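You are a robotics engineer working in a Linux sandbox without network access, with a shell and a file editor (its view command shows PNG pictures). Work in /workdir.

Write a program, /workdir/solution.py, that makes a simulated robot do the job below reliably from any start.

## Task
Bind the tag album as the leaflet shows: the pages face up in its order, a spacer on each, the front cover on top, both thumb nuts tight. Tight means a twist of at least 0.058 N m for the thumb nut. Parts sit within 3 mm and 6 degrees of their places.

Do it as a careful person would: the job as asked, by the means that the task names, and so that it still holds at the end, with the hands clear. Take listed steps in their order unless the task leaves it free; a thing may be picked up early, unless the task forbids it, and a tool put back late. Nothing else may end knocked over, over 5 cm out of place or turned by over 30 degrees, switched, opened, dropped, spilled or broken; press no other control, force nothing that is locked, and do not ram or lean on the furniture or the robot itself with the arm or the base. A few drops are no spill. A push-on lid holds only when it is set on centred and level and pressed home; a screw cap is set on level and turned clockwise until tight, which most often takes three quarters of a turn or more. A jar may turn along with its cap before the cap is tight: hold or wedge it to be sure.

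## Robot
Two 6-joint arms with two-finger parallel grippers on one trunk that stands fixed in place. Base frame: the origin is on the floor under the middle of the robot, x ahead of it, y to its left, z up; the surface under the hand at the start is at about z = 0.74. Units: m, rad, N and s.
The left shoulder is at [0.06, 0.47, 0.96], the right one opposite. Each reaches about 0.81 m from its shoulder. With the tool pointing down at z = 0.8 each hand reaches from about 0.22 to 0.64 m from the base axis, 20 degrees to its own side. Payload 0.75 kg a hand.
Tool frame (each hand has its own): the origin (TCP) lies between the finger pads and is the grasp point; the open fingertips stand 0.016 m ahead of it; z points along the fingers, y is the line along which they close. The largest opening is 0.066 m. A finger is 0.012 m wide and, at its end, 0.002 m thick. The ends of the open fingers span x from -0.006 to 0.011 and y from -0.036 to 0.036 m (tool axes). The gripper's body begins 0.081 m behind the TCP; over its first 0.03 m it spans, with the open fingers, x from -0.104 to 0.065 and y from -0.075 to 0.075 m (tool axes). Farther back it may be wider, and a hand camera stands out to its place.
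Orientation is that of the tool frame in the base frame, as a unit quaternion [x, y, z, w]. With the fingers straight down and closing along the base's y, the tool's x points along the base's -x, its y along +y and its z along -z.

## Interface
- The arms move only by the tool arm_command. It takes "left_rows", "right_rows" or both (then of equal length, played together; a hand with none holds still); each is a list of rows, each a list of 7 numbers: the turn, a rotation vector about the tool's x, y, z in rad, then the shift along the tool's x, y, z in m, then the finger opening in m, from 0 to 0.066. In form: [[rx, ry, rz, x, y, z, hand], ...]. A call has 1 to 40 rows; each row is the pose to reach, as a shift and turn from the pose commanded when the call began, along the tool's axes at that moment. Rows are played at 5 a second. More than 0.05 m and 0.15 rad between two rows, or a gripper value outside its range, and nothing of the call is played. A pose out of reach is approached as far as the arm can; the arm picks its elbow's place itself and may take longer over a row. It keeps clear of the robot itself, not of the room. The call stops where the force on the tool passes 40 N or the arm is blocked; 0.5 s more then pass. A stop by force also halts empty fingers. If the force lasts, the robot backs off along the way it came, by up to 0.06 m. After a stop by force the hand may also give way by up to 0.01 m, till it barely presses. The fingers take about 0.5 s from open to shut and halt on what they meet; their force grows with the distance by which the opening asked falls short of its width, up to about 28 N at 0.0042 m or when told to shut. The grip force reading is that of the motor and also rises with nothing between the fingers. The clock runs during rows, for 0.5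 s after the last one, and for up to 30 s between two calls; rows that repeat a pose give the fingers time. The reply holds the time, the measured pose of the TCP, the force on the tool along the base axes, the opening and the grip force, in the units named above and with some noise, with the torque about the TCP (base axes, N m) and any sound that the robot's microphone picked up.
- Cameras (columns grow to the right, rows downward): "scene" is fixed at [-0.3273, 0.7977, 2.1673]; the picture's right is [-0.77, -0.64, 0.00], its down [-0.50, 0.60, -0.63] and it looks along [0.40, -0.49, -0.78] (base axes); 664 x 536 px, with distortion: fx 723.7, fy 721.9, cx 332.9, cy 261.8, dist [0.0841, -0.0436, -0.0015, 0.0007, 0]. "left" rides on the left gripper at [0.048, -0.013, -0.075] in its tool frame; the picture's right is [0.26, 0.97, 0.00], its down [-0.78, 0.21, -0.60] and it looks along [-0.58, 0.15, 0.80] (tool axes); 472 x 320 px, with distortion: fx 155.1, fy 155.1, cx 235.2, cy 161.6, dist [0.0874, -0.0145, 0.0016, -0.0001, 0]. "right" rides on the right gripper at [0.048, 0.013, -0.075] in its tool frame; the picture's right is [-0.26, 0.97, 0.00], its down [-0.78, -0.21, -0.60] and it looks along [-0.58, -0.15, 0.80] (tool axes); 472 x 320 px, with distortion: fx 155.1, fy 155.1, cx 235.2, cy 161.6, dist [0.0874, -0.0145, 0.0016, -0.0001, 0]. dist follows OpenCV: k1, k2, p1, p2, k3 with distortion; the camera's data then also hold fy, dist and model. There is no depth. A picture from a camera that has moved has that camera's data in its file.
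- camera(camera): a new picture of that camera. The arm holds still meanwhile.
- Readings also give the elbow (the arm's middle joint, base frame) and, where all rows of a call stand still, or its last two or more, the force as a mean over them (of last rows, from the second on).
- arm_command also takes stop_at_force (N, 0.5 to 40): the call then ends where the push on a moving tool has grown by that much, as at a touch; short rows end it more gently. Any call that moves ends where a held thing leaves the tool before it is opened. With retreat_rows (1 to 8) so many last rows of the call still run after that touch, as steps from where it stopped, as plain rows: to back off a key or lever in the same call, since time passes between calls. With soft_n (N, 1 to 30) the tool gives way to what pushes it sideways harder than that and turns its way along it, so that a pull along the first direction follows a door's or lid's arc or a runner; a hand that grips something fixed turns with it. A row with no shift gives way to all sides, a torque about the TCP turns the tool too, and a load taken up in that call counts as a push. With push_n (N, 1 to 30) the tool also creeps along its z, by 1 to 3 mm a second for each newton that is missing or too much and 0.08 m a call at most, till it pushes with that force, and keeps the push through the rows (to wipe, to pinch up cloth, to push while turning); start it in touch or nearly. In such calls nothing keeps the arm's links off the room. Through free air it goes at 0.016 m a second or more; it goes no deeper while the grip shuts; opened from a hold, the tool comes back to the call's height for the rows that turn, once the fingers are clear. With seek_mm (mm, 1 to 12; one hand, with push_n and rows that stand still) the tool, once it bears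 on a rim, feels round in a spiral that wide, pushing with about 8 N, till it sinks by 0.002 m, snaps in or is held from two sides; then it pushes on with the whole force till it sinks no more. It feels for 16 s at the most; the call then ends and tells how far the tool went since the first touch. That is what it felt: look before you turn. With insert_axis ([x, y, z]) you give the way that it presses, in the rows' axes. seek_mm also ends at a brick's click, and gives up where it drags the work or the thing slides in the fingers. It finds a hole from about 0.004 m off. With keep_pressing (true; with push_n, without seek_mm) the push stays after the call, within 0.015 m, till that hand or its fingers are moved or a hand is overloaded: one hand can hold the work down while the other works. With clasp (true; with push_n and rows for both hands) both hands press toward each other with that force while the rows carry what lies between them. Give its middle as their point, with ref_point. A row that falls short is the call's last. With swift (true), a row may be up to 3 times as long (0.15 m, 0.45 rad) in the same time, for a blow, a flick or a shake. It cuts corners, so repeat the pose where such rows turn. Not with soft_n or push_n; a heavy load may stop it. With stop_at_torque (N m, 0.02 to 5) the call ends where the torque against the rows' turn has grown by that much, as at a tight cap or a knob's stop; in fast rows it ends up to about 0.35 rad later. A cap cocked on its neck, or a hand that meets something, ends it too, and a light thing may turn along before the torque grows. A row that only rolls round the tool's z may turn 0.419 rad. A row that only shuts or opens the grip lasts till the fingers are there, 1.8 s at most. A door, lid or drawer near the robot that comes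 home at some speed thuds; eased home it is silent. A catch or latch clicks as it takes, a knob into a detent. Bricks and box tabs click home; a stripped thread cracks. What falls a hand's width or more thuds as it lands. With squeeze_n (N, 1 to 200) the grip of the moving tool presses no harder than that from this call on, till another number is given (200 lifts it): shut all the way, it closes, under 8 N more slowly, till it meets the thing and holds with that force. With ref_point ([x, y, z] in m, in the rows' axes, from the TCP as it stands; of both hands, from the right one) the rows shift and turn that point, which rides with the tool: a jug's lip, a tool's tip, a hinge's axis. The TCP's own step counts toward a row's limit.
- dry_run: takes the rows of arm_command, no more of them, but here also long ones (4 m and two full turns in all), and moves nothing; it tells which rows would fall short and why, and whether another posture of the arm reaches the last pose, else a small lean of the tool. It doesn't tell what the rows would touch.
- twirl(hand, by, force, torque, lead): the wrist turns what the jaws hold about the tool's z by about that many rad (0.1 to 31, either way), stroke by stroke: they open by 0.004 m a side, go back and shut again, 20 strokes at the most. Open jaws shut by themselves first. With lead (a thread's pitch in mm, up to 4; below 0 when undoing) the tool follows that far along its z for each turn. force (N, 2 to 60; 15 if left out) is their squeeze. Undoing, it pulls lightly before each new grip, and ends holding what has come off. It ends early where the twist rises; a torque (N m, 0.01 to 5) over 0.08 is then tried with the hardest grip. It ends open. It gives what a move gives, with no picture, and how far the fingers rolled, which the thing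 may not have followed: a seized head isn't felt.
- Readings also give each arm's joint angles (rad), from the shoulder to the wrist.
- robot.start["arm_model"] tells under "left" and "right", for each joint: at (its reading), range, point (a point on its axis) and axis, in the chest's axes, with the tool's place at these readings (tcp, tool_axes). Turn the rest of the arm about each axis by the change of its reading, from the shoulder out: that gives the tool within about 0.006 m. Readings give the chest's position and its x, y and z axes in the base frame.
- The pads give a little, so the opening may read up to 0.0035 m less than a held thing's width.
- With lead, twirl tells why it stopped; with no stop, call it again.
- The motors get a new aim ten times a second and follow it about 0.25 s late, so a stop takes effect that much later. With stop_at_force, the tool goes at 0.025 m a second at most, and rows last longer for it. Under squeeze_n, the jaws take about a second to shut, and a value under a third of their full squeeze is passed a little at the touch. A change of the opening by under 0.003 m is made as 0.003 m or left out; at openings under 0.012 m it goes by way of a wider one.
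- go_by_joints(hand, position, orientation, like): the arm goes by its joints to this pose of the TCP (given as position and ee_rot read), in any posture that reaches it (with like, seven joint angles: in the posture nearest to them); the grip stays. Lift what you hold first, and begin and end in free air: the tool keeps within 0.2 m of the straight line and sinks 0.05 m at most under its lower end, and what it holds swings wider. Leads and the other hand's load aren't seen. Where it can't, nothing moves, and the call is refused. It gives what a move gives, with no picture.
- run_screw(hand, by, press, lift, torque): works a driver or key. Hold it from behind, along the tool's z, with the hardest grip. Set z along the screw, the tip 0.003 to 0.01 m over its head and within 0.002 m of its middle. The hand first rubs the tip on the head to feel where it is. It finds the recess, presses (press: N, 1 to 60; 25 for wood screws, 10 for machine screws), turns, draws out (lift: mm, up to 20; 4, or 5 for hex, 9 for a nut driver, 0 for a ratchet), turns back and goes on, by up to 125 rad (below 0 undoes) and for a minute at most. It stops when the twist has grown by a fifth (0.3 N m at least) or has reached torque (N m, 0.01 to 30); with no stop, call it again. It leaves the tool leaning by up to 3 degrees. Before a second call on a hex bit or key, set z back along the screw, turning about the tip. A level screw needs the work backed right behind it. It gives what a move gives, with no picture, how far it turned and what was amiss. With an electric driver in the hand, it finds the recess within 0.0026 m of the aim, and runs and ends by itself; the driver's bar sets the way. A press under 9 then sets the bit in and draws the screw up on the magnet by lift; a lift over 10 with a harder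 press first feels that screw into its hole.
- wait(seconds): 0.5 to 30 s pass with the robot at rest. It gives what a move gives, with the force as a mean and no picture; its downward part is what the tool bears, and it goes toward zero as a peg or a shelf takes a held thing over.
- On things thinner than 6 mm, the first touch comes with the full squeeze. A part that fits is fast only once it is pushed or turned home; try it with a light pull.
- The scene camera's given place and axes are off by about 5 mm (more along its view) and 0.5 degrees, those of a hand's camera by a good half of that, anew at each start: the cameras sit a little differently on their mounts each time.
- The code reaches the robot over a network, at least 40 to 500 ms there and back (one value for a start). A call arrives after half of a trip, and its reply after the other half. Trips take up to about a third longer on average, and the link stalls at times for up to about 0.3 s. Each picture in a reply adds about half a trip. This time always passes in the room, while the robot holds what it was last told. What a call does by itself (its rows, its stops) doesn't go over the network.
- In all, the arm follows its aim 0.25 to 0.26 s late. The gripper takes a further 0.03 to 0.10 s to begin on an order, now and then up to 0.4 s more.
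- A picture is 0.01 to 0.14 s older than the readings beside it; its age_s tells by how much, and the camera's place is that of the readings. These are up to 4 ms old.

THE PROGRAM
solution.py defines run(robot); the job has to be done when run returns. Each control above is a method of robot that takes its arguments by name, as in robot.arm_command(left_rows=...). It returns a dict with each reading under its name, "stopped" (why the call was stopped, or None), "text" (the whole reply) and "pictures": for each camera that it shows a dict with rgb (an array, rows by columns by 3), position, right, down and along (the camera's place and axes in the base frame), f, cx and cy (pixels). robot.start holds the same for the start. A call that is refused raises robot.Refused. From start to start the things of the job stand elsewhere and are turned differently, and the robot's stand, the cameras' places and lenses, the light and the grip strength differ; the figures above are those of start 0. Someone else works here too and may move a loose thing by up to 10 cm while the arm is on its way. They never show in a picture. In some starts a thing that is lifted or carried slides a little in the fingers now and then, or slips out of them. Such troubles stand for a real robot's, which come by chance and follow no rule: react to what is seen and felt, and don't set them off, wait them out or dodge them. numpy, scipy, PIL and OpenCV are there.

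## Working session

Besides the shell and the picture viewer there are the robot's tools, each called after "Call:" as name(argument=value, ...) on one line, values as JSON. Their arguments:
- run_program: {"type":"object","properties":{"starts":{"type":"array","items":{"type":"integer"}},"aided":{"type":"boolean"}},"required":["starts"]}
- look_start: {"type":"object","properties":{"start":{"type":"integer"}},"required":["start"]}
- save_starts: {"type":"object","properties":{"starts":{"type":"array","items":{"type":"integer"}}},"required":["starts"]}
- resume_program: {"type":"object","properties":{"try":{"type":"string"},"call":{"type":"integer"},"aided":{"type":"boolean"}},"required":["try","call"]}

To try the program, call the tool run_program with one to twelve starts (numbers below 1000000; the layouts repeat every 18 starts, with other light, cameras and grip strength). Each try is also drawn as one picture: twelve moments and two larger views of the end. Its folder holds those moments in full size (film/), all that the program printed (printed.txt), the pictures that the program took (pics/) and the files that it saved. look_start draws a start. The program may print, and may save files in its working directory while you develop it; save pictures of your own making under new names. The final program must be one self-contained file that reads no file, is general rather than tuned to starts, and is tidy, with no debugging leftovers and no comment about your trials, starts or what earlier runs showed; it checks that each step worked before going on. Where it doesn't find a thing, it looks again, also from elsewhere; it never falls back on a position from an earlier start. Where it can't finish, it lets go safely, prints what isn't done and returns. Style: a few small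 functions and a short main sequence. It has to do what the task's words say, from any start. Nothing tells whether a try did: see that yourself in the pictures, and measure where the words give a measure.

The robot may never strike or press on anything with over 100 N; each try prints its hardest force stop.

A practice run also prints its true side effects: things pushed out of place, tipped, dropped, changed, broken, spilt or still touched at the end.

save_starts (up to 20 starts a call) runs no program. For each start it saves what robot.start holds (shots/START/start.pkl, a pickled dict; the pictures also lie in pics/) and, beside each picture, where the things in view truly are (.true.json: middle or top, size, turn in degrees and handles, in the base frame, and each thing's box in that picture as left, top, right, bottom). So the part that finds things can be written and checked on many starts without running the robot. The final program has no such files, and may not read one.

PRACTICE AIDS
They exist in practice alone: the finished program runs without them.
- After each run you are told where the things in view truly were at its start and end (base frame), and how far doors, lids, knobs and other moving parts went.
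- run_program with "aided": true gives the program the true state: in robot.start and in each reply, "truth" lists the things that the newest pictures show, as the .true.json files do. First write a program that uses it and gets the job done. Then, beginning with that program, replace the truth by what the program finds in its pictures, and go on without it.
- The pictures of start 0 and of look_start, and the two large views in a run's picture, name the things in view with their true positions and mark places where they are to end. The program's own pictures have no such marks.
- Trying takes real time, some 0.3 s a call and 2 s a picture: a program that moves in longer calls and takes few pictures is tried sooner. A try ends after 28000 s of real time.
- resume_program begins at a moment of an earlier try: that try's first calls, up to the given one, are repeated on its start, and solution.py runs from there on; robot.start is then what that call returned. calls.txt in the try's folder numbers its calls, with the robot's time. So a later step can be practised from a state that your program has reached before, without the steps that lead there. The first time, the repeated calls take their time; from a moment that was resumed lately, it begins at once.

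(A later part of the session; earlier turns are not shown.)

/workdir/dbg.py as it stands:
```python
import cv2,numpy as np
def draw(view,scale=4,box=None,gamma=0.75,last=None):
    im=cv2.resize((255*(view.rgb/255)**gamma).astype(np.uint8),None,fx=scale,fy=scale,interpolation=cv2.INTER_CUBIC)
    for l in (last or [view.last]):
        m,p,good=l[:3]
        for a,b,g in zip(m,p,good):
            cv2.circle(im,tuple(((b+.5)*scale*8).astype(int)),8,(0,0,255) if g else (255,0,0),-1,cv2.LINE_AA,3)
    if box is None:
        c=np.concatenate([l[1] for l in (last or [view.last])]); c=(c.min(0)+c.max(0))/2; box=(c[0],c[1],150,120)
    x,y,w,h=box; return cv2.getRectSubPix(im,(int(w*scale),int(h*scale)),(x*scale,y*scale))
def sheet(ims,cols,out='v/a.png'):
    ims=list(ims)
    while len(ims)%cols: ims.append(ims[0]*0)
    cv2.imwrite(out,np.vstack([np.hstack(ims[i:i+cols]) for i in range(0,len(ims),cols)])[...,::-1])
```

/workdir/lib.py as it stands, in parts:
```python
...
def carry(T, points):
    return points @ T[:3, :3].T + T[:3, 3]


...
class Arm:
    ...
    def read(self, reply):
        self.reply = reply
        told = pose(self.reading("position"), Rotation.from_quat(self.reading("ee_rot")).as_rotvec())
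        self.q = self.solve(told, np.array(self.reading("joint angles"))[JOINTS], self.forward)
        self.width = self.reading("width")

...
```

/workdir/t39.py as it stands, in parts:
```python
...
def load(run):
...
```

```bash
cd /workdir; cat src/h_bind.py src/m_dbg.py src/z_main.py main_dev.py
```

```text
# ---------------------------------------------------------------- binding

FENCE = hold_at(0.125, -0.003, -0.5, 0.42, -0.009)
STROKE = np.pi / 2


def roles(world, T):
    """The hand on the side of the album's free end, and the other one."""
    return world.arms if heading(T) > 0 else world.arms[::-1]


def on_nut(T, y, turn):
    """Tool pose round a nut, turned from the middle of a stroke, where the fingers stand clear of the other post."""
    return hold_at(0, 0.043, turn - np.sign(heading(T)) * np.pi / 2, y=y, pad=MM)


def handy(world, T, lean=0.15):
    """Whether both hands, leaning by no more than that, can work on an album that lies at this pose."""
    helper, worker = roles(world, T)
    jobs = [(helper, FENCE), (helper, hold_at(0, 0.003, 0, lean)), (worker, hold_at(0.025 + ASIDE, 0.003, 0, -lean))]
    jobs += [(worker, tool) for y in (-0.02, 0.02) for tool in (hold_at(0, 0.04, 0, y=y), on_nut(T, y, 0))]
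    return all(reaches(arm, T @ tool) for arm, tool in jobs)


def roomy(world, T):
    """Whether the fingers that will steady an album at this pose stand clear of the boards."""
    tips = np.concatenate([finger[:4] for finger in fingers(OPEN)])
    return apart(carry(T @ FENCE, tips) * (1, 1, 0), world.boards, 0.022)


def work_site(world):
    """The handy place that the album is most easily brought to."""
    album = world.album
    for lean in (0, 0.15):
        sites = []
        for side in (1, -1):
            free = spots(world, album, side * np.arange(0.7, 1.8, 0.2), (0.3, -0.02 * side, 1.5 * side))
            sites += islice((spot for spot in islice(free, 100)
                             if roomy(world, spot) and all(handy(world, pose((0.005, y, 0)) @ spot, lean) for y in (-0.005, 0.005))), 1)
        if sites:
            return max(sites, key=lambda site: abs(np.sin(heading(site))) + 0.1 * (heading(site) > 0))
    raise Trouble("there is no room to work on the album")


def lay_out(world):
    """Brings the album to where both hands can work on it."""
    album = world.album
    for _ in range(5):
        if album.pose is None:
            find(world, album)
        if handy(world, album.pose):
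            return
        site = work_site(world)
        note('site', twist(site))
        arm, _ = fetch(world, album, site, False)
        set_down(world, arm, album, site)
        if not look(world, arm, album):
            find(world, album)
    raise Trouble("the album cannot be brought within reach")


def aim_at_posts(world, arm, thing, seat):
    """Holds a thing beside the posts and measures both in one picture. Tells whether both are there."""
    for _ in range(4):
        before = world.album.pose
        aim = aside(before @ up(0.008) @ seat @ inv(arm.held()))
        if arm.eased(aim) is None:
            return False
        if norm(arm.hand()[:2, 3] - aim[:2, 3]) > 0.03:
            arm.move(up(0.015) @ aim)
        arm.move(aim, pace=0.01)
        view = world.view(arm)
        if not (in_hand(arm, view, thing) and world.see_album(arm, view)):
            return False
        note('album moved', twist(inv(before) @ world.album.pose) * 1e3)
        if norm(twist(inv(aim) @ arm.hand())[:3]) + norm(twist(inv(before) @ world.album.pose)[:3]) < 0.006:
            break
    return True


def lower(world, arm, thing, goal):
    """Takes a held part from above the posts' tips down to its rest. Tells whether it got there."""
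    top, doubt = world.stack[-1], 0.0025 if thing.shape in (SPACER, NUT) else 0.0012
    tips = -carry(inv(arm.held()), TIPS)[2] - thing.shape.thick
    gap = POST - top.height - max(0.5 * MM, tips + 0.002 - SPACER.thick * (top.shape is SPACER))
    gap = 0.0065 if thing.shape is NUT else gap
    arm.move(up(0.01) @ goal @ inv(arm.held()), pace=0.01)
    for depth in np.unique(np.minimum(gap, (0.003, 0.008, 0.017))):
        held = arm.held()
        arm.glide(goal, held, depth, 1.1 * MM)
        if not in_hand(arm, world.view(arm), thing):
            return False
        note('depth', depth * 1e3, arm.miss(goal, arm.held()) * 1e3, twist(inv(held) @ arm.held()) * 1e3)
        if arm.miss(goal, arm.held())[2] > doubt - depth or norm(twist(inv(held) @ arm.held())[3:]) > 0.4:
            return False
    for depth in np.linspace(depth, gap, 1 + int(np.ceil((gap - depth) / 0.016)))[1:]:
        arm.move(up(-depth) @ goal @ inv(arm.held()), pace=0.004)
    note('low', gap * 1e3, arm.miss(goal, arm.held()) * 1e3)
    return arm.miss(goal, arm.held())[2] < 0.005 - gap


def thread(world, arm, thing, seat):
    """Puts a held part over the posts and lowers it. Tells whether it is on them."""
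    for _ in range(8):
        if not aim_at_posts(world, arm, thing, seat):
            return False
        goal = world.album.pose @ seat
        if lower(world, arm, thing, goal):
            return True
        arm.move(up(0.012 - arm.miss(goal, arm.held())[2]) @ arm.hand(), pace=0.004)
    return False


def put_on(world, thing, y, height):
    """Fetches a part and leaves it on the posts. If that fails, it goes back and the album is sought anew."""
    for _ in range(5):
        arm, turn = fetch(world, thing, world.album.pose @ pose((0, y, height)), True)
        if thread(world, arm, thing, pose((0, y, POST + thing.shape.thick)) @ turn):
            let_go(arm, 0.027 if thing.shape is NUT else OPEN)
            return arm
        note('NOT THREADED', thing.name)
        set_down(world, arm, *arm.taken)
        find(world, world.album)
        lay_out(world)
    raise Trouble(f"the {thing.name} does not go on")


def inspect(world, arm):
    """Looks at the album from where the hand is, and if need be from over its spine. Tells whether it is as expected."""
    for x, z in ((None, None), (0.03, 0.1), (0.05, 0.075)):
        tool = arm.hand() if x is None else world.album.pose @ hold_at(x, z)
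        if arm.plan(tool) is not None:
            arm.move(tool)
            if look(world, arm, world.album):
                return True
    return False


def add_layer(world, thing):
    album = world.album
    for _ in range(3):
        lay_out(world)
        height = world.stack[-1].height + thing.shape.thick
        arm = put_on(world, thing, 0, height)
        thing.base, thing.height = album, height
        world.stack.append(thing)
        if inspect(world, arm):
            return
        note('NOT SEATED', thing.name)
        thing.base, thing.height = world.stack.pop(), 0.0
    raise Trouble(f"the {thing.name} does not lie on the stack")


# ---------------------------------------------------------------- the nuts

TIGHT = 0.13  # as read: the 0.058 N m asked for, the wrist's own friction and a margin


def fence(world, arm):
    """Stands a finger on the table beside the album's free end, so that the album cannot turn along with a nut."""
    album = world.album
    make_way(world, arm)
    arm.grip = OPEN
    arm.move(album.pose @ hold_at(0.075, 0.075, -0.5, 0.25))
    if not look(world, arm, album):
        return False
    for height in (0.06, 0.014):
        arm.move(up(height) @ album.pose @ FENCE)
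    arm.glide(album.pose, inv(FENCE), MM)
    arm.relax()
    note('fence', arm.miss(album.pose, inv(FENCE)) * 1e3)
    return arm.miss(album.pose, inv(FENCE))[2] < BOARD - TABLE + 0.004


def roll(arm, angle, step, shift=(0, 0, 0), **options):
    return arm.command([(0, 0, a, *shift) for a in np.linspace(0, angle, 2 + int(abs(angle) / step))], **options)


def resists(arm):
    """Turns a little further after a stop. Tells whether the twist grows to that of a tight nut."""
    for _ in range(4):
        roll(arm, 0.09, 0.05)
        note('proof', arm.reading('ft_torque'), arm.width * 1e3)
        if arm.reading("ft_torque")[2] > TIGHT:
            return True
    return False


def screw_down(arm, start):
    """Turns the nut between the fingers stroke by stroke. Tells whether it has become tight."""
    for k in range(45):
        back = twist(inv(arm.hand()) @ start)
        roll(arm, back[5], 0.4, 0.4 * back[:3])
        arm.fingers_to(0.0, 20)
        gripped = 0.0145 < arm.width < 0.02
        note('stroke', k, back[:3] * 1e3, arm.width * 1e3)
        tight = gripped and roll(arm, STROKE, 0.14, stop_at_torque=0.07) and resists(arm)
        arm.fingers_to(0.027); probe(arm, k, tight or not gripped)
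        if tight or not gripped:
            return bool(tight)
    return False


def tighten(world, y):
    """One hand keeps the album from turning while the other screws down the nut on a post."""
    album, tight = world.album, False
    helper, worker = roles(world, album.pose)
    if fence(world, helper):
        worker.grip = 0.027
        if close_in(world, worker, album, on_nut(album.pose, y, -np.sign(heading(album.pose)) * STROKE / 2), (0.06, 0.022)):
            worker.relax()
            tight = screw_down(worker, album.pose @ on_nut(album.pose, y, STROKE / 2))
        rise(worker, 0.86)
        helper.move(pose(carry(flat(yaw=heading(album.pose)), np.array([0.02, -0.008, 0.02]))) @ helper.hand())
    park(helper)
    return tight


def capped(world, y):
    """Whether a nut is seen on a post. The album is sought anew if it has been moved."""
    for _ in range(3):
        worker = roles(world, world.album.pose)[1]
        make_way(world, worker)
        worker.grip = OPEN
        worker.move(world.album.pose @ hold_at(0.02, 0.1))
        view = world.view(worker)
        if world.see_album(worker, view):
            T = worker.before() @ world.album.pose @ pose((0, y, POST + 0.009))
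            score = match([(view, T)], NUT, "yellow", 0.006, 0)[1]
            note('capped', score)
            return score > 0.3
        find(world, world.album)
        lay_out(world)
    raise Trouble("the album does not look as it should")


def fasten(world, nut):
    y = min(world.bare, key=lambda y: y * heading(world.album.pose))  # the fingers' broad side passes a bare post
    for _ in range(5):
        if y in world.bare:
            put_on(world, nut, y, POST + 0.007)
            world.bare.remove(y)
        tight = tighten(world, y)
        if not capped(world, y):
            world.bare.insert(0, y)
        elif tight:
            return
    raise Trouble("a thumb nut is not tight")


def withdraw(world):
    """Puts back whatever is still held and takes both hands clear."""
    for arm in world.arms:
        if arm.load is not None:
            set_down(world, arm, *arm.taken)
        arm.fingers_to(OPEN)
        park(arm)


TRACE = []
def note(*a):
    f = lambda x: round(float(x), 2) if isinstance(x, (float, np.floating)) else np.round(x, 2 if np.abs(x).max() < 3.2 else 1).tolist() if isinstance(x, np.ndarray) else x
    TRACE.append(' '.join(str(f(x)) for x in a))
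def dbg(tag, world, view):
    if world is not None:
        l = world.last
        note('  see', tag, np.array(world.score), l and l[0] and l[0][3], l and l[0] and twist(inv(l[1]) @ l[0][0]) * 1e3)
    FITS.append((tag, view.shot['rgb'], getattr(view, 'last', None), len(TRACE)))
FITS = []
def probe(arm, k, force):
    if k % 3 == 0 or force:
        T = arm.robot.camera(camera=arm.side).get('truth') or []
        note('   PROBE', [(t['name'][:3], t['centre'], t['yaw']) for t in T if abs(t['centre'][1]) < 0.13 and ('nut' in t['name'] or 'cover' in t['name']) and 'board' not in t['name']])


def run(robot):
    world = World(robot, parts())
    todo = [thing for thing in world.things if thing is not world.album]
    try:
        survey(world)
        while todo:
            (fasten if todo[0].shape is NUT else add_layer)(world, todo[0])
            todo.pop(0)
    except (Trouble, robot.Refused) as trouble:
        print(f"Stopped: {trouble}. Not yet bound in: {', '.join(thing.name for thing in todo)}.")
    withdraw(world)
import sys
sys.path.insert(0,'/workdir')
from dev import *
from lib import *
def run(robot):
    robot=Logged(robot); W=None; t0=time.process_time()
    try:
        W=World(robot,parts()); survey(W); snap(W,'survey')
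        lay_out(W); snap(W,'laid'); tr(robot)
        T=W.things
        for i,t in enumerate(T[1:12]):
            add_layer(W,t); snap(W,i); tr(robot)
        for i in (12,13):
            fasten(W,T[i]); snap(W,i); tr(robot)
        print('DONE')
    except Exception: note(traceback.format_exc()); print(traceback.format_exc()[-150:])
    try: withdraw(W)
    except Exception: print(traceback.format_exc()[-150:])
    print('cpu',round(time.process_time()-t0)); robot.save()
```

```bash
cd /workdir; cat dev.py ev.sh tv.sh fv.py t35.py build.py; ls runs | tail -20; ls runs/035_start9
```

```text
import pickle, numpy as np, traceback, time
import lib
class Logged:
    """Development proxy: records every call and reply."""
    def __init__(s,robot):
        s._r=robot; s.start=robot.start; s.Refused=robot.Refused; s.log=[('start',{},s._clean(robot.start))]; s.n=0
    def _clean(s,r):
        return {k:(v if k!='pictures' else {a:dict(b) for a,b in v.items()}) for k,v in r.items()}
    def __getattr__(s,n):
        if n.startswith('__'): raise AttributeError(n)
        f=getattr(s._r,n)
        def g(**k):
            r=f(**k); c=s._clean(r); s.n+=1
            if r.get('stopped'): lib.note('STOPPED',len(s.log),r['stopped'])
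            s.log.append((n,k,c)); return r
        return g
    def save(s):
        pickle.dump(s.log,open('log.pkl','wb')); pickle.dump(lib.FITS,open('fits.pkl','wb'))
        open('trace.txt','w').write('\n'.join(lib.TRACE)+'\n')
def snap(W,name):
    d=dict(spread=W.spread,boards=W.boards,bare=W.bare,edge=W.edge,stack=[W.things.index(t) for t in W.stack],start=W.robot.log[0][2],
      things=[(t.pose,W.things.index(t.base),t.height) for t in W.things],
      arms=[{k:v for k,v in a.__dict__.items() if k not in('robot','taken')} for a in W.arms])
    pickle.dump(d,open(f'snap_{name}.pkl','wb')); lib.note('SNAP',name,'log',len(W.robot.log)-1,'clock',W.robot.log[-1][2].get('clock'))
def restore(robot,path):
    d=pickle.load(open(path,'rb')); robot.start=d['start']; robot.log[0]=('start',{},d['start'])
    W=lib.World(robot,lib.parts()); W.spread,W.boards,W.edge=d['spread'],d['boards'],d['edge']
    W.bare=d.get('bare',W.bare)
    W.stack=[W.things[i] for i in d['stack']]
    for t,(p,b,h) in zip(W.things,d['things']): t.pose,t.base,t.height=p,W.things[b],h
    for a,x in zip(W.arms,d['arms']): a.__dict__.update(x)
    return W
def tr(robot,names=('back cover',)):
    T=robot.log[-1][2].get('truth') or []
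    lib.note('   TRUTH',[(t['name'][-6:],t['centre'],t['yaw'],t['tilt']) for t in T if abs(t['centre'][1])<0.13 and 'board' not in t['name']])
#!/bin/sh
# ev.sh RUN: notable events only
grep -nE "plan|NOT|find|STOPPED|SNAP|capped|proof|fence|set down|Trouble|site" runs/$1/trace.txt | sed 's/, /,/g; s/stopped in row//; s/; the commanded.*//; s/ clock.*//' | cut -c1-110 | tr '\n' '|' | sed 's/plan //g; s/ False|/|/g'; echo
#!/bin/sh
# tv.sh RUN FROM TO [all]: compact trace
python3 - "$@" <<'P'
import sys,re
run,lo,hi=sys.argv[1],int(sys.argv[2]),int(sys.argv[3]); al=len(sys.argv)>4
L=open(f'/workdir/runs/{run}/trace.txt').read().split('\n')
if lo<0: lo+=len(L)
g=''
for i,l in enumerate(L,1):
    if not lo<=i<=hi: continue
    l=re.sub(r'(\d\.\d)\d+(?=[,\]])',r'\1',l.replace(', ',',')) if 'TRUTH' not in l and 'site' not in l and 'plan' not in l else l.replace(', ',',')
    if 'glide' in l: g+=' '+l[10:].rsplit(',',1)[0]; continue
    if g: print('   g',g); g=''
    if l.startswith('  see') and not al: continue
    print(i,l[:190])
P
"""fv.py run first last [tagfilter]: draws logged fits"""
import sys,pickle,cv2,numpy as np
from dbg import sheet
F=pickle.load(open(f'runs/{sys.argv[1]}/fits.pkl','rb'))
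lo,hi=int(sys.argv[2]),int(sys.argv[3]); tags=sys.argv[4].split(',') if len(sys.argv)>4 and sys.argv[4] else None
w=int(sys.argv[5]) if len(sys.argv)>5 else 150; sc=480/w; ims=[]
for tag,rgb,last,n in F:
    if not lo<=n<=hi or tags and not any(t in tag for t in tags): continue
    im=cv2.resize((255*(np.asarray(rgb)/255)**0.75).astype(np.uint8),None,fx=sc,fy=sc,interpolation=cv2.INTER_CUBIC); c=(236,120)
    if last is not None:
        for b,g in zip(last[1],last[2]): cv2.circle(im,tuple(((b+.5)*sc*8).astype(int)),8,(0,0,255) if g else (255,0,0),-1,cv2.LINE_AA,3)
        c=(last[1].min(0)+last[1].max(0))/2
    im=cv2.getRectSubPix(im,(480,400),(c[0]*sc,c[1]*sc)); cv2.putText(im,f'{n} {tag}',(4,18),0,0.6,(0,255,0),2); ims.append(im)
print(len(ims)); ims=ims[:int(sys.argv[6]) if len(sys.argv)>6 else 8]; sheet(ims,4 if len(ims)>6 else min(3,len(ims)))
import pickle,sys,numpy as np
run=sys.argv[1]; lo,hi=int(sys.argv[2]),int(sys.argv[3]); side=sys.argv[4]; names=sys.argv[5].split(',') if len(sys.argv)>5 else []
L=pickle.load(open(f'runs/{run}/log.pkl','rb'))
for i in range(lo,min(hi,len(L))):
    n,k,r=L[i]
    if n=='camera':
        T=r.get('truth') or []
        print(i,'cam',[(t['name'][-6:],t['centre'],t['yaw'],t['tilt']) for t in T if any(a in t['name'] for a in names) and abs(t['centre'][1])<0.13 and t['centre'][2]>float(sys.argv[6] if len(sys.argv)>6 else 0)])
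    else:
        rows=k.get(side+'_rows'); 
        print(i,len(rows) if rows else '-',np.round(np.array(r[side+'_position'])*1e3,1),'F',r[side+'_wrist_force'],'T',r[side+'_ft_torque'],'w',r[side+'_width'],r.get('stopped') or '')
"""Builds final.py: the sources without the development hooks."""
import glob,re
s=''.join(open(f).read() for f in sorted(glob.glob('/workdir/src/[a-lz]_*.py')))
out=[]
for l in s.split('\n'):
    t=l.strip()
    if re.match(r'(note|dbg|probe)\(|self\.(last|score) = ',t): continue
    l=re.sub(r'; (dbg|note|probe)\(.*\)$','',l)
    out.append(l)
s='\n'.join(out).replace('for k in range(45)','for _ in range(45)')
s=s.replace('''        ok = self.see(arm, view, top)
        if not ok:''','''        if not self.see(arm, view, top):''').replace('found, score, support = view.locate','found, _, support = view.locate')
assert not re.search(r'\b(note|dbg|probe)\(',s)
open('/workdir/final.py','w').write(s); compile(s,'final','exec'); print(len(s.split('\n')),'lines')
031_start6
032_start6
033_start6
034_start0
034_start1
034_start3
034_start9
035_start0
035_start1
035_start10
035_start12
035_start13
035_start15
035_start16
035_start2
035_start5
035_start6
035_start8
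035_start9
036_start13
calls.txt
film
film.png
fits.pkl
log.pkl
pics
printed.txt
snap_0.pkl
snap_1.pkl
snap_10.pkl
snap_12.pkl
snap_13.pkl
snap_2.pkl
snap_3.pkl
snap_4.pkl
snap_5.pkl
snap_6.pkl
snap_7.pkl
snap_8.pkl
snap_9.pkl
snap_laid.pkl
snap_survey.pkl
solution.py
trace.txt
```

View /workdir/start0/pics/000_scene.png

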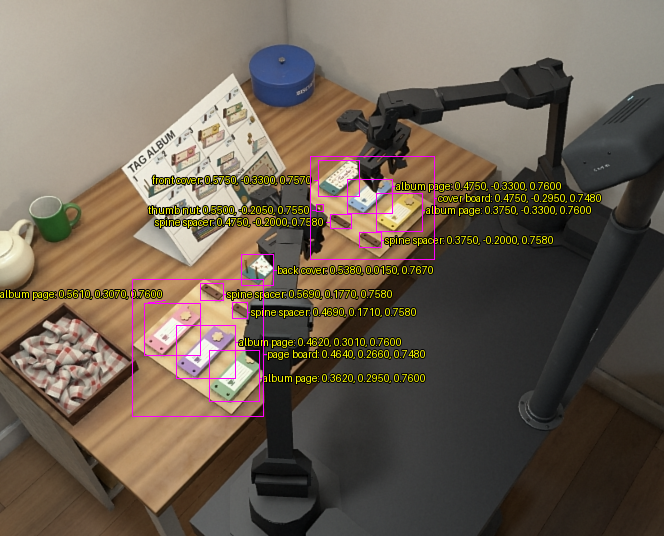

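```bash
cd /workdir; ls shots/0 shots/0/pics; python3 - <<'P'
import json,glob,numpy as np
for s in range(18):
    T={}
    for f in glob.glob(f'shots/{s}/**/*.true.json',recursive=True):
        d=json.load(open(f))
        d=d if isinstance(d,list) else d.get('things',d)
        for t in d: T[(t['name'],tuple(t.get('centre',t.get('top'))))]=t
    if s==0: print([ (k,t.get('size'),t.get('yaw')) for k,t in T.items()])
    lf=[t for t in T.values() if 'leaf' in t['name']]
    far=max(t['centre'][0] for t in T.values() if 'nut' in t['name'] or 'spacer' in t['name'])
    print(s,[(t['centre'],t['size'],t['yaw']) for t in lf],far,[(t['centre'][:2],t['yaw']) for t in T.values() if 'back' in t['name'] or 'cover board' in t['name']])
P
```

```text
shots/0:
pics
start.pkl

shots/0/pics:
000_left.json
000_left.png
000_left.true.json
000_right.json
000_right.png
000_right.true.json
000_scene.json
000_scene.png
000_scene.true.json
[(('back cover', (0.538, 0.015, 0.767)), [0.135, 0.058, 0.054], -88.0), (('album page', (0.561, 0.307, 0.76)), [0.135, 0.058, 0.007], -87.0), (('spine spacer', (0.369, 0.165, 0.758)), [0.018, 0.058, 0.005], -87.0), (('album page', (0.375, -0.33, 0.76)), [0.135, 0.058, 0.007], -90.0), (('spine spacer', (0.469, 0.171, 0.758)), [0.018, 0.058, 0.005], -87.0), (('album page', (0.362, 0.295, 0.76)), [0.135, 0.058, 0.007], -87.0), (('spine spacer', (0.569, 0.177, 0.758)), [0.018, 0.058, 0.005], -87.0), (('album page', (0.475, -0.33, 0.76)), [0.135, 0.058, 0.007], -90.0), (('spine spacer', (0.375, -0.2, 0.758)), [0.018, 0.058, 0.005], -90.0), (('album page', (0.462, 0.301, 0.76)), [0.135, 0.058, 0.007], -87.0), (('spine spacer', (0.475, -0.2, 0.758)), [0.018, 0.058, 0.005], -90.0), (('front cover', (0.575, -0.33, 0.757)), [0.135, 0.058, 0.003], -90.0), (('thumb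 nut', (0.55, -0.205, 0.755)), [0.018, 0.018, 0.014], 90.0), (('thumb nut', (0.602, -0.205, 0.755)), [0.018, 0.018, 0.014], 90.0), (('page board', (0.464, 0.266, 0.748)), [0.24, 0.3, 0.016], -87.0), (('cover board', (0.475, -0.295, 0.748)), [0.24, 0.3, 0.016], -90.0)]
0 [] 0.602 [([0.538, 0.015], -88.0), ([0.475, -0.295], -90.0)]
1 [] 0.551 [([0.42, 0.038], -112.0), ([0.434, -0.244], -88.0)]
2 [] 0.552 [([0.443, 0.029], -83.0), ([0.425, -0.245], -90.0)]
3 [] 0.551 [([0.43, 0.043], -86.0), ([0.425, -0.245], -90.0)]
4 [] 0.515 [([0.362, -0.002], -89.0), ([0.395, -0.295], -86.0)]
5 [] 0.607 [([0.51, -0.022], 19.0), ([0.475, -0.295], -90.0)]
6 [] 0.608 [([0.512, -0.055], -58.0), ([0.474, -0.341], -89.0)]
7 [] 0.558 [([0.452, 0.043], -121.0), ([0.427, -0.239], -93.0)]
8 [] 0.602 [([0.519, -0.009], -76.0), ([0.475, -0.295], -90.0)]
9 [([0.712, -0.142, 0.873], [0.42, 0.193, 0.265], -82.0)] 0.52 [([0.423, -0.061], -99.0), ([0.398, -0.345], -87.0)]
10 [] 0.618 [([0.507, 0.055], -123.0), ([0.475, -0.245], -90.0)]
11 [] 0.511 [([0.383, 0.011], -100.0), ([0.381, -0.286], -90.0)]
12 [] 0.593 [([0.403, 0.025], -22.0), ([0.445, -0.245], -94.0)]
13 [] 0.552 [([0.488, -0.025], 173.0), ([0.425, -0.295], -90.0)]
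14 [] 0.558 [([0.486, 0.064], -108.0), ([0.441, -0.238], -84.0)]
15 [] 0.602 [([0.533, -0.037], 54.0), ([0.475, -0.295], -90.0)]
16 [] 0.602 [([0.504, 0.061], 65.0), ([0.49, -0.244], -93.0)]
17 [] 0.545 [([0.444, 0.0], 96.0), ([0.436, -0.238], -85.0)]
```

```bash
cd /workdir; for r in 16 12 1; do echo == $r; ./ev.sh 035_start$r; done
```

```text
== 16
1:SNAP survey log 32|2:site [0.35,-0.02,0.74,0.0,0.0,1.5]|3:back cover left 0.01 [-0.2,-0.05,-2.61]|30:set down back cover True|33:SNAP laid log 60|35:pink page left 0.06 [0.0,0.0,0.0]|75:SNAP 0 log 99|77:spacer left 0.06 [0.0,0.3,0.0]|123:SNAP 1 log 144|125:yellow page right 0.06 [0.0,0.0,0.0]|175:SNAP 2 log 193|177:spacer left 0.06 [0.0,0.3,0.0]|224:SNAP 3 log 238|226:green page left 0.06 [0.0,0.0,0.0]|269:SNAP 4 log 282|271:spacer left 0.06 [0.0,0.3,0.0]|314:SNAP 5 log 323|316:blue page right 0.06 [0.0,0.0,0.0]|363:SNAP 6 log 368|365:spacer right 0.06 [0.0,0.3,0.0]|416:SNAP 7 log 416|418:purple page left 0.06 [0.0,0.0,0.0]|435:NOT THREADED purple page|445:set down purple page True|446:find blue page True 0.61|447:purple page left 0.06 [0.0,0.0,0.0]|462:NOT THREADED purple page|472:set down purple page True|473:find blue page True 0.62|474:purple page left 0.06 [0.0,0.0,0.0]|489:NOT THREADED purple page|499:set down purple page True|500:find blue page True 0.61|501:purple page left 0.06 [0.0,0.0,0.0]|517:NOT THREADED purple page|527:set down purple page True|528:find blue page True 0.6|529:purple page left 0.06 [0.0,0.0,0.0]|545:NOT THREADED purple page|555:set down purple page True|556:find blue page True 0.6|564:    raise Trouble(f"the {thing.name} does not go on")|565:lib.Trouble: the purple page does not go on|
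== 12
1:SNAP survey log 32|2:site [0.32,-0.02,0.74,0.0,0.0,1.5]|3:back cover left 0.04 [0.0,0.0,3.14]|31:set down back cover True|34:SNAP laid log 62|36:pink page left 0.06 [0.0,0.0,0.0]|54:NOT THREADED pink page|62:set down pink page True|63:find back cover True 1.13|64:pink page left 0.06 [0.0,0.0,0.0]|81:NOT THREADED pink page|88:set down pink page True|89:find back cover True 1.13|90:pink page left 0.06 [0.0,0.0,0.0]|132:SNAP 0 log 175|134:spacer left 0.06 [0.0,0.3,0.0]|177:SNAP 1 log 217|179:yellow page right 0.06 [0.0,0.0,0.0]|226:SNAP 2 log 264|228:spacer left 0.06 [0.0,0.3,0.0]|270:SNAP 3 log 306|272:green page left 0.06 [0.0,0.0,0.0]|315:SNAP 4 log 350|317:spacer left 0.06 [0.0,0.3,0.0]|359:SNAP 5 log 390|361:blue page right 0.06 [0.0,0.0,0.0]|402:SNAP 6 log 431|404:spacer right 0.06 [0.0,0.3,0.0]|447:SNAP 7 log 471|449:purple page left 0.06 [0.0,0.0,0.0]|493:SNAP 8 log 515|495:spacer right 0.06 [0.0,0.3,0.0]|544:SNAP 9 log 563|546:front cover right 0.06 [0.0,0.0,0.0]|562:NOT THREADED front cover|569:set down front cover True|570:find purple page True 0.67|571:front cover right 0.06 [0.0,0.0,0.0]|617:SNAP 10 log 640|619:thumb nut right 0.02 [0.0,0.0,0.0]|666:fence [-0.7,-0.3,-0.9,-1.64]|717:STOPPED 815  4 (right hand): the torque grew by the amount asked|718:proof [-0.07,0.03,0.13] 17.0|719:proof [0.17,0.01,0.05] 17.0|720:proof [-0.09,0.04,0.09] 17.0|721:proof [-0.09,-0.01,0.06] 16.7|723:STOPPED 823  5 (right hand): the torque grew by the amount asked|724:proof [-0.05,-0.05,0.05] 16.3|725:proof [-0.02,0.01,0.1] 16.3|726:STOPPED 826  3 (right hand): the held thing left the tool|727:proof [-0.08,0.01,0.03] 0.3|728:proof [-0.17,0.06,0.03] 0.3|733:capped 0.84|743:fence [-1.1,-0.17,-1.55,-2.5]|760:STOPPED 868  5 (right hand): the torque grew by the amount asked|761:proof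 [0.1,-0.07,0.05] 16.3|762:proof [0.2,-0.07,0.08] 16.3|763:proof [-0.57,-0.01,0.01] 12.6|764:STOPPED 872  1 (right hand): the held thing left the tool|765:proof [-0.1,0.05,0.03] 0.0|771:capped 0.82|780:fence [-2.18,1.53,-1.42,-1.08]|799:STOPPED 915  7 (right hand): the torque grew by the amount asked|800:proof [0.17,-0.03,0.09] 16.7|801:proof [0.12,-0.14,0.11] 16.7|802:proof [0.17,-0.03,0.12] 16.7|803:proof [-0.1,0.15,0.02] 17.0|806:STOPPED 924  9 (right hand): the held thing left the tool|807:proof [0.16,-0.1,0.01] 0.0|808:proof [0.07,-0.04,0.05] 0.0|809:proof [0.04,-0.04,0.06] 0.0|810:proof [0.03,-0.1,0.05] 0.0|814:find front cover True 0.92|817:capped 0.31|827:fence [1.6,-0.0,-1.2,8.6]|843:STOPPED 972  4 (right hand): the torque grew by the amount asked|844:proof [-0.02,-0.09,0.09] 16.7|845:proof [-0.14,0.07,0.09] 17.0|846:proof [-0.1,0.17,0.02] 17.0|847:proof [0.14,-0.07,0.12] 17.0|850:STOPPED 981  4 (right hand): the torque grew by the amount asked|851:proof [-0.23,0.12,0.13] 16.7|852:proof [0.14,0.01,0.06] 16.7|853:proof [0.2,-0.07,0.16] 16.7|857:capped 0.56|858:SNAP 12 log 992|860:thumb nut right 0.02 [0.0,-0.3,0.0] [0.42,-0.08,0.75,0.0,0.0,0.0]|864:find thumb nut False 0.01|865:find thumb nut True 0.77|866:thumb nut right 0.02 [0.0,-0.3,0.0] [0.42,-0.08,0.75,0.0,0.0,0.0]|885:STOPPED 1025  4 (right hand): the held thing left the tool|887:set down thumb nut|888:find thumb nut False 0.04|889:find thumb nut False 0.01|890:find thumb nut False 0.1|891:find thumb nut False 0.06|892:find thumb nut False 0.04|893:find thumb nut False 0.06|894:find thumb nut True 0.57|895:thumb nut right 0.02 [0.0,0.0,0.0]|898:find thumb nut True 0.73|899:thumb nut right 0.02 [0.08,-0.29,0.52] [0.42,-0.08,0.75,0.0,0.0,0.0]|922:set down thumb nut True|923:thumb nut right 0.02 [0.0,0.0,0.0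]|968:fence [2.5,-0.9,-1.9,4.4]|1014:STOPPED 1249  10 (right hand): the torque grew by the amount asked|1015:proof [0.16,0.0,0.09] 16.7|1016:proof [-0.18,0.1,0.06] 16.7|1017:proof [-0.05,-0.03,0.14] 17.0|1020:capped 0.58|1021:SNAP 13 log 1260|
== 1
1:SNAP survey log 32|2:site [0.3,-0.02,0.74,0.0,0.0,1.5]|3:back cover left 0.04 [0.0,0.0,3.14]|20:STOPPED 46  10 (left hand): the held thing left the tool|21:find back cover True 0.69|22:back cover left 0.04 [0.0,0.0,3.14]|48:set down back cover True|51:SNAP laid log 77|53:pink page left 0.06 [0.0,0.0,0.0]|118:SNAP 0 log 135|120:spacer left 0.06 [0.0,0.3,0.0]|162:SNAP 1 log 176|164:yellow page right 0.06 [0.0,0.0,0.0]|212:SNAP 2 log 225|214:spacer left 0.06 [0.0,0.3,0.0]|289:SNAP 3 log 292|291:green page left 0.06 [0.0,0.0,0.0]|334:SNAP 4 log 336|336:spacer right 0.06 [0.0,0.3,0.0]|382:SNAP 5 log 382|384:blue page right 0.06 [0.0,0.0,0.0]|431:SNAP 6 log 427|433:spacer left 0.06 [0.0,0.3,0.0]|510:SNAP 7 log 493|512:purple page left 0.06 [0.0,0.0,0.0]|555:SNAP 8 log 535|557:spacer right 0.06 [0.0,0.3,0.0]|603:SNAP 9 log 580|605:front cover right 0.06 [0.0,0.0,0.0]|619:STOPPED 596  17 (right hand): the held thing left the tool|621:NOT THREADED front cover|622:set down front cover|623:find purple page True 0.5|624:find front cover False 0.04|625:find front cover False 0.17|626:find front cover False 0.02|627:find front cover False 0.19|628:find front cover False 0.05|629:find front cover False 0.12|630:find front cover False 0.19|631:find front cover False 0.05|632:find front cover True 0.83|633:front cover right 0.06 [0.0,0.0,0.0]|676:SNAP 10 log 662|678:thumb nut right 0.02 [0.0,-0.15,0.0] [0.41,-0.09,0.75,0.0,0.0,0.0]|700:set down thumb nut True|701:thumb nut right 0.02 [0.0,0.0,0.0]|745:fence [-1.2,-0.4,-1.4,-4.1]|796:STOPPED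 862  4 (right hand): the torque grew by the amount asked|797:proof [0.06,-0.02,0.03] 16.7|798:proof [0.11,-0.06,0.12] 16.7|799:proof [-0.25,0.0,0.06] 16.7|800:proof [0.02,-0.05,0.01] 16.7|802:STOPPED 870  5 (right hand): the torque grew by the amount asked|803:proof [0.22,-0.11,0.1] 16.3|804:proof [0.16,-0.11,0.11] 16.7|805:proof [0.13,-0.11,0.08] 16.7|806:proof [0.02,-0.01,0.07] 16.7|808:STOPPED 878  4 (right hand): the torque grew by the amount asked|809:proof [0.22,-0.09,0.07] 16.9|810:proof [0.19,-0.08,0.11] 17.1|811:proof [0.19,-0.09,0.11] 17.1|812:proof [0.19,-0.06,0.13] 17.1|815:STOPPED 887  4 (right hand): the torque grew by the amount asked|816:proof [0.09,-0.02,0.04] 16.5|817:proof [0.18,-0.09,0.12] 16.7|818:proof [-0.06,0.08,0.16] 16.7|822:capped 0.36|823:SNAP 12 log 898|825:thumb nut right 0.02 [0.0,0.0,0.0]|869:fence [-0.46,-0.17,-1.93,1.89]|917:STOPPED 1070  4 (right hand): the torque grew by the amount asked|918:proof [-0.27,0.08,0.07] 16.9|919:proof [0.18,0.0,-0.02] 16.9|920:proof [0.23,0.01,-0.01] 16.9|921:proof [0.27,-0.01,0.03] 16.9|923:STOPPED 1078  10 (right hand): the torque grew by the amount asked|924:proof [0.1,0.03,0.01] 16.7|925:proof [0.23,0.01,0.04] 16.7|926:proof [-0.18,0.08,0.16] 16.7|929:capped 0.49|930:SNAP 13 log 1089|
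```

```bash
cd /workdir; ./tv.sh 035_start16 405 436 all; python3 fv.py 035_start16 425 436 "" 150 6
```

```text
   g  0.7,0.2,-8.2 0.4,1.2,-10.6 0.5,0.2,-12.9 -0.1,0.9,-13.0 0.7,0.5,-16.0 0.1,-1.1,-18.8
411 in hand spacer 0.88 [-1.1,-1.1,1.8,-27.3,-118.0,2.2]
412 depth 17.0 [-0.3,-0.4,-16.6,-5.9] [-0.5,-0.5,2.2,-15.3,-79.1,-0.0]
413 low 25.21 [0.4,2.9,-21.4,0.8]
414   see top [1.0,0.5] 0.91 [2.8,-1.1,1.3,1.1,0.5,11.4]
415   see posts [1.0,0.5] 0.59 [0.3,0.2,-0.1,-0.3,0.6,6.7]
416 SNAP 7 log 416 clock None
417    TRUTH [(' cover',[0.358,0.026,0.767],83.0,0),('m page',[0.359,0.025,0.747],83.0,0),('spacer',[0.351,-0.03,0.748],-97.0,0),('m page',[0.359,0.026,0.754],83.0,0),('spacer',[0.352,-0.031,0.7
418 plan purple page left 0.06 [0.0,0.0,0.0] False
419   see purple page [1.0,0.7] 0.97 [0.5,-0.2,-0.8,-1.3,-2.4,-5.3]
420   see purple page [1.0,0.7] 0.93 [0.4,-0.2,0.3,-1.0,-1.4,-0.6]
421   see purple page [1.0,0.7] 0.91 [0.2,-0.0,-0.1,-1.3,0.0,-0.2]
   g  -1.2,0.9,13.5 -1.5,0.1,10.4 -2.0,0.4,7.1 0.8,-0.4,4.0 1.1,-0.8,3.0 0.5,-0.0,1.1 -1.0,0.5,-2.6
429   see purple page [1.0,0.7] 0.93 [0.0,-0.3,-0.2,-1.1,1.4,-0.6]
430 take purple page left [0.6,-0.6,2.5,-3.0,3.1,-0.0]
431 width 57.4
432 in hand purple page 0.94 [-0.3,-0.8,0.5,-16.0,3.1,3.9]
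433 in hand purple page 0.93 [0.0,-0.8,0.3,-8.6,2.0,3.6]
434   see top [0.9,0.4] None None
435 NOT THREADED purple page
436 in hand purple page 0.94 [-0.2,-0.8,0.5,-16.2,3.8,3.3]
5
```

View /workdir/v/a.png

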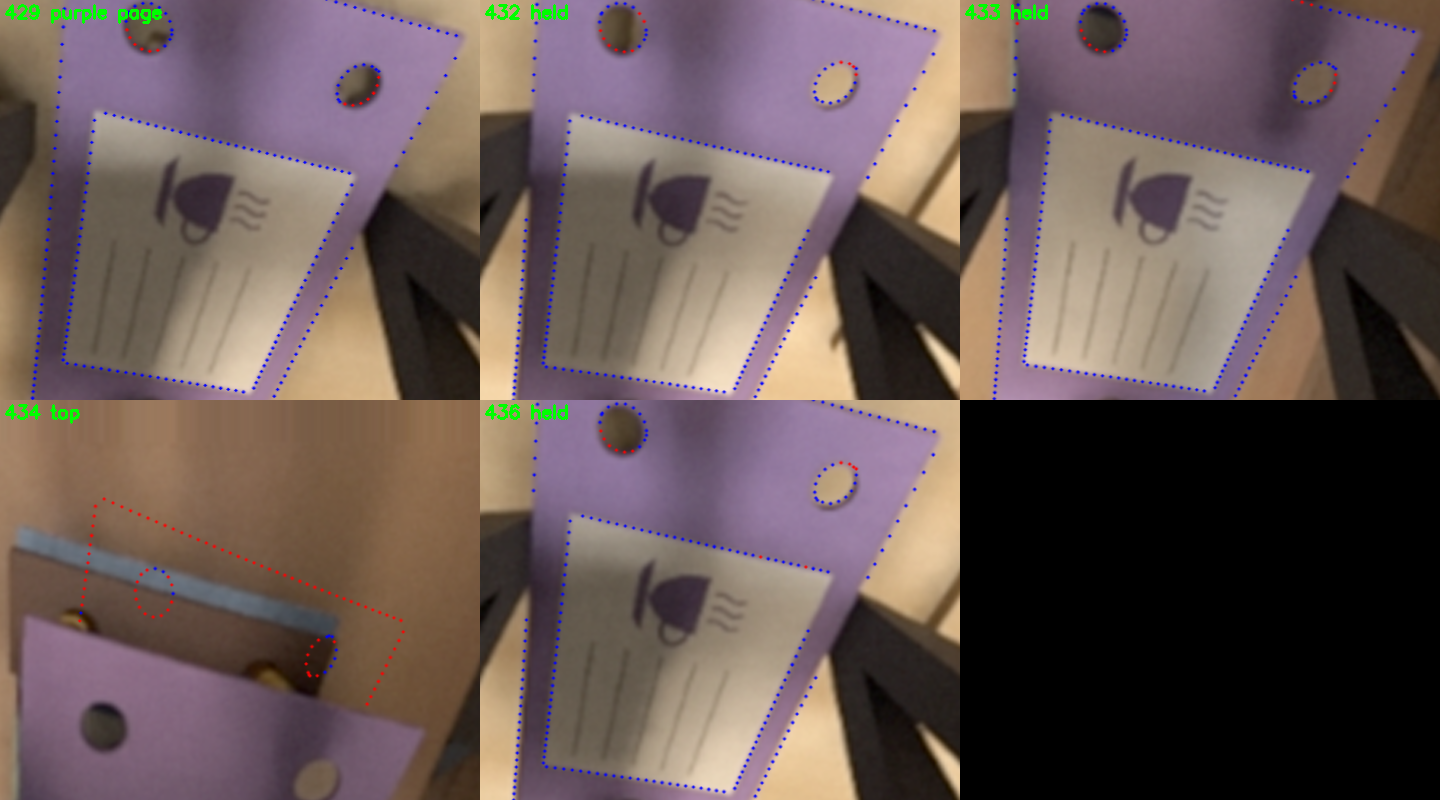

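```bash
cd /workdir; python3 fv.py 035_start16 355 560 "top" 220 12; grep -n "see top" runs/035_start16/trace.txt | tail -22 | cut -c1-150; sed -n 417p runs/035_start16/trace.txt
```

```text
8
94:  see top [0.7, 0.74] 0.85 [-0.8, -0.3, 1.1, -6.2, -17.6, 18.7]
121:  see top [1.0, 0.53] 0.78 [0.0, -0.6, 1.6, 0.3, 0.8, 6.7]
141:  see top [1.0, 0.63] 0.82 [-10.3, 3.8, 3.0, -1.4, 7.1, -21.5]
145:  see top [1.0, 0.6] 0.85 [0.38, -0.12, 0.93, 1.96, -0.12, -2.45]
173:  see top [1.0, 0.92] 0.98 [1.8, -2.7, 0.2, 1.3, -5.1, -0.2]
192:  see top [0.7, 0.64] 0.97 [12.9, -5.4, 0.6, -0.4, -3.3, 30.1]
196:  see top [0.7, 0.85] 0.95 [0.2, -0.1, 0.4, -6.6, -5.9, 5.9]
222:  see top [1.0, 0.51] 0.88 [-0.9, -2.2, 1.3, 1.1, -0.8, -3.9]
241:  see top [1.0, 0.57] 0.84 [-1.5, -1.2, 1.2, 0.3, 13.5, 13.1]
267:  see top [1.0, 0.79] 0.94 [-1.2, -1.9, 0.9, -7.8, 12.1, 4.5]
286:  see top [0.7, 0.72] 0.96 [1.0, 0.2, 1.3, -3.7, 6.3, -4.5]
312:  see top [1.0, 0.46] 0.93 [-1.7, -0.1, 1.4, 0.8, 3.9, 3.4]
331:  see top [1.0, 0.45] 0.85 [-12.3, 6.6, 2.1, -3.2, -6.5, -28.6]
335:  see top [1.0, 0.52] 0.81 [-0.4, -0.5, -0.7, -8.8, -2.8, -29.4]
361:  see top [1.0, 0.89] 0.95 [-2.96, 0.54, 1.03, 1.39, 2.9, -2.15]
380:  see top [0.45, 0.52] 0.98 [0.8, 2.0, 0.8, 0.3, -3.5, -4.4]
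414:  see top [1.0, 0.52] 0.91 [2.8, -1.1, 1.3, 1.1, 0.5, 11.4]
434:  see top [0.95, 0.41] None None
461:  see top [1.0, 0.39] None None
488:  see top [0.98, 0.42] None None
516:  see top [1.0, 0.4] None None
544:  see top [1.0, 0.38] None None
   TRUTH [(' cover', [0.358, 0.026, 0.767], 83.0, 0), ('m page', [0.359, 0.025, 0.747], 83.0, 0), ('spacer', [0.351, -0.03, 0.748], -97.0, 0), ('m page', [0.359, 0.026, 0.754], 83.0, 0), ('spacer', [0.352, -0.031, 0.755], -97.0, 0), ('m page', [0.36, 0.025, 0.761], 82.0, 0), ('spacer', [0.351, -0.031, 0.763], -98.0, 0), ('m page', [0.357, 0.025, 0.768], 83.0, 0), ('spacer', [0.351, -0.03, 0.77], 83.0, 0)]
```

View /workdir/v/a.png

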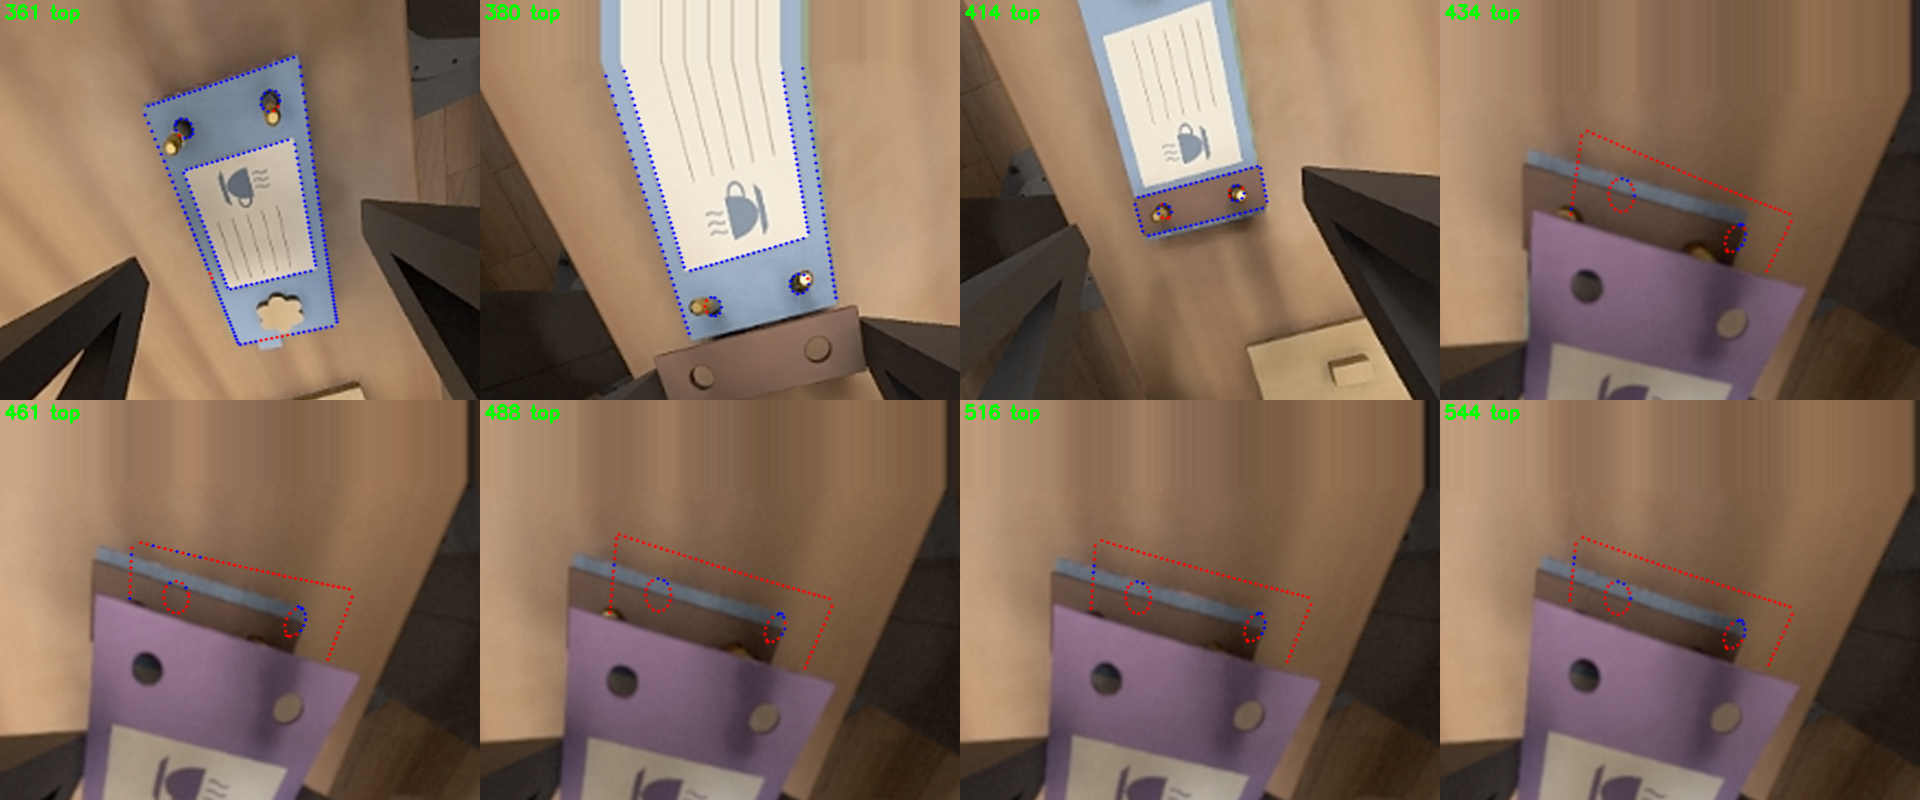

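```bash
cd /workdir; cat > t44.py <<'P'
import pickle,sys,numpy as np,re
from lib import *
for run in sys.argv[1:]:
    L=pickle.load(open(f'runs/{run}/log.pkl','rb')); tr=open(f'runs/{run}/trace.txt').read()
    out=[]
    for name,idx in re.findall(r'SNAP (\w+) log (\d+)',tr):
        if name in('12','13'): continue
        d=pickle.load(open(f'runs/{run}/snap_{name}.pkl','rb')); idx=int(idx)
        j=max(i for i in range(idx+1) if L[i][0]=='camera')
        T=[t for t in L[j][2]['truth'] if t['name']=='back cover']
        if not T or d['things'][0][0] is None: continue
        c=carry(d['things'][0][0],np.array([0.0575,0,0]))
        out.append(L[j][1]['camera'][0]+str(np.round((c[:2]-T[0]['centre'][:2])*1e3).astype(int)).replace('  ',' ').replace('[ ','['))
    print(run,' '.join(out))
P
python3 t44.py $(ls runs | grep 035_)
```

```text
035_start0 r[9 4] l[8 6] l[7 7] l[6 5] r[2 1] l[7 4] l[6 4] r[3 2] r[3 2] l[4 5] l[3 5] r[1 3] r[4 1]
035_start1 r[10 -1] l[12 0] l[11 -1] l[10 0] r[10 1] l[10 -1] l[10 0] r[10 1] r[10 0] l[8 0] l[10 -1] r[8 1] r[9 0]
035_start10 r[10 3] l[11 3] l[9 2] l[10 1] r[10 2] r[9 3] l[9 3] r[10 3] r[10 3] l[11 2] l[10 3] l[11 1] r[11 3]
035_start12 r[2 3] l[1 4] l[0 4] l[0 4] r[0 3] l[-1 4] l[1 3] l[1 4] r[-1 2] r[0 4] l[1 3] r[-1 5] r[1 5]
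035_start13 r[-2 -2] r[-1 1] l[-2 0] l[-1 0] r[0 0] r[0 -1] l[-1 -1] l[-1 -1] r[-2 -1] l[-2 1] l[-3 0] r[-3 1] r[-4 0]
035_start15 r[1 -2] r[1 0] l[2 1] l[2 1] r[-1 -2] r[0 -1] l[1 1] l[0 0] r[1 -1] r[0 -1] l[0 -1] l[0 -1] r[-2 0]
035_start16 r[-3 -1] l[1 9] l[5 6] l[4 9] r[-1 -3] l[4 8] l[5 7] l[5 10] r[-3 -4] r[-3 -3]
035_start2 r[-1 4] l[0 5] l[-1 5] l[-1 4] r[-2 4] l[0 4] l[-1 5] r[-1 5] r[-1 3] r[-2 4] l[-1 3] l[-1 5] r[-1 5]
035_start5 r[-3 -3] r[-2 -1] l[3 0] r[-4 0] r[-3 -1] l[3 -1] l[2 0] l[4 1] r[-1 -1] r[-2 1] l[4 0] l[4 0] r[-4 -1]
035_start6 r[8 6] r[8 5] l[8 6] l[8 6] r[6 4] r[6 5] l[6 5] l[9 5] r[7 6] r[7 5] l[7 6] l[7 4] r[5 5]
035_start8 r[3 0] l[4 0] l[6 -1] l[6 1] r[4 1] r[3 1] l[4 0] l[7 0] r[3 1] l[4 0] l[5 0] r[3 2] r[1 0]
035_start9 r[-1 3] r[-2 1] l[-1 2] l[-1 2] r[-2 2] r[-2 2] l[-2 2] l[-2 2] r[-2 0] l[-2 1] l[-2 2] r[-1 2] r[-2 1]
```

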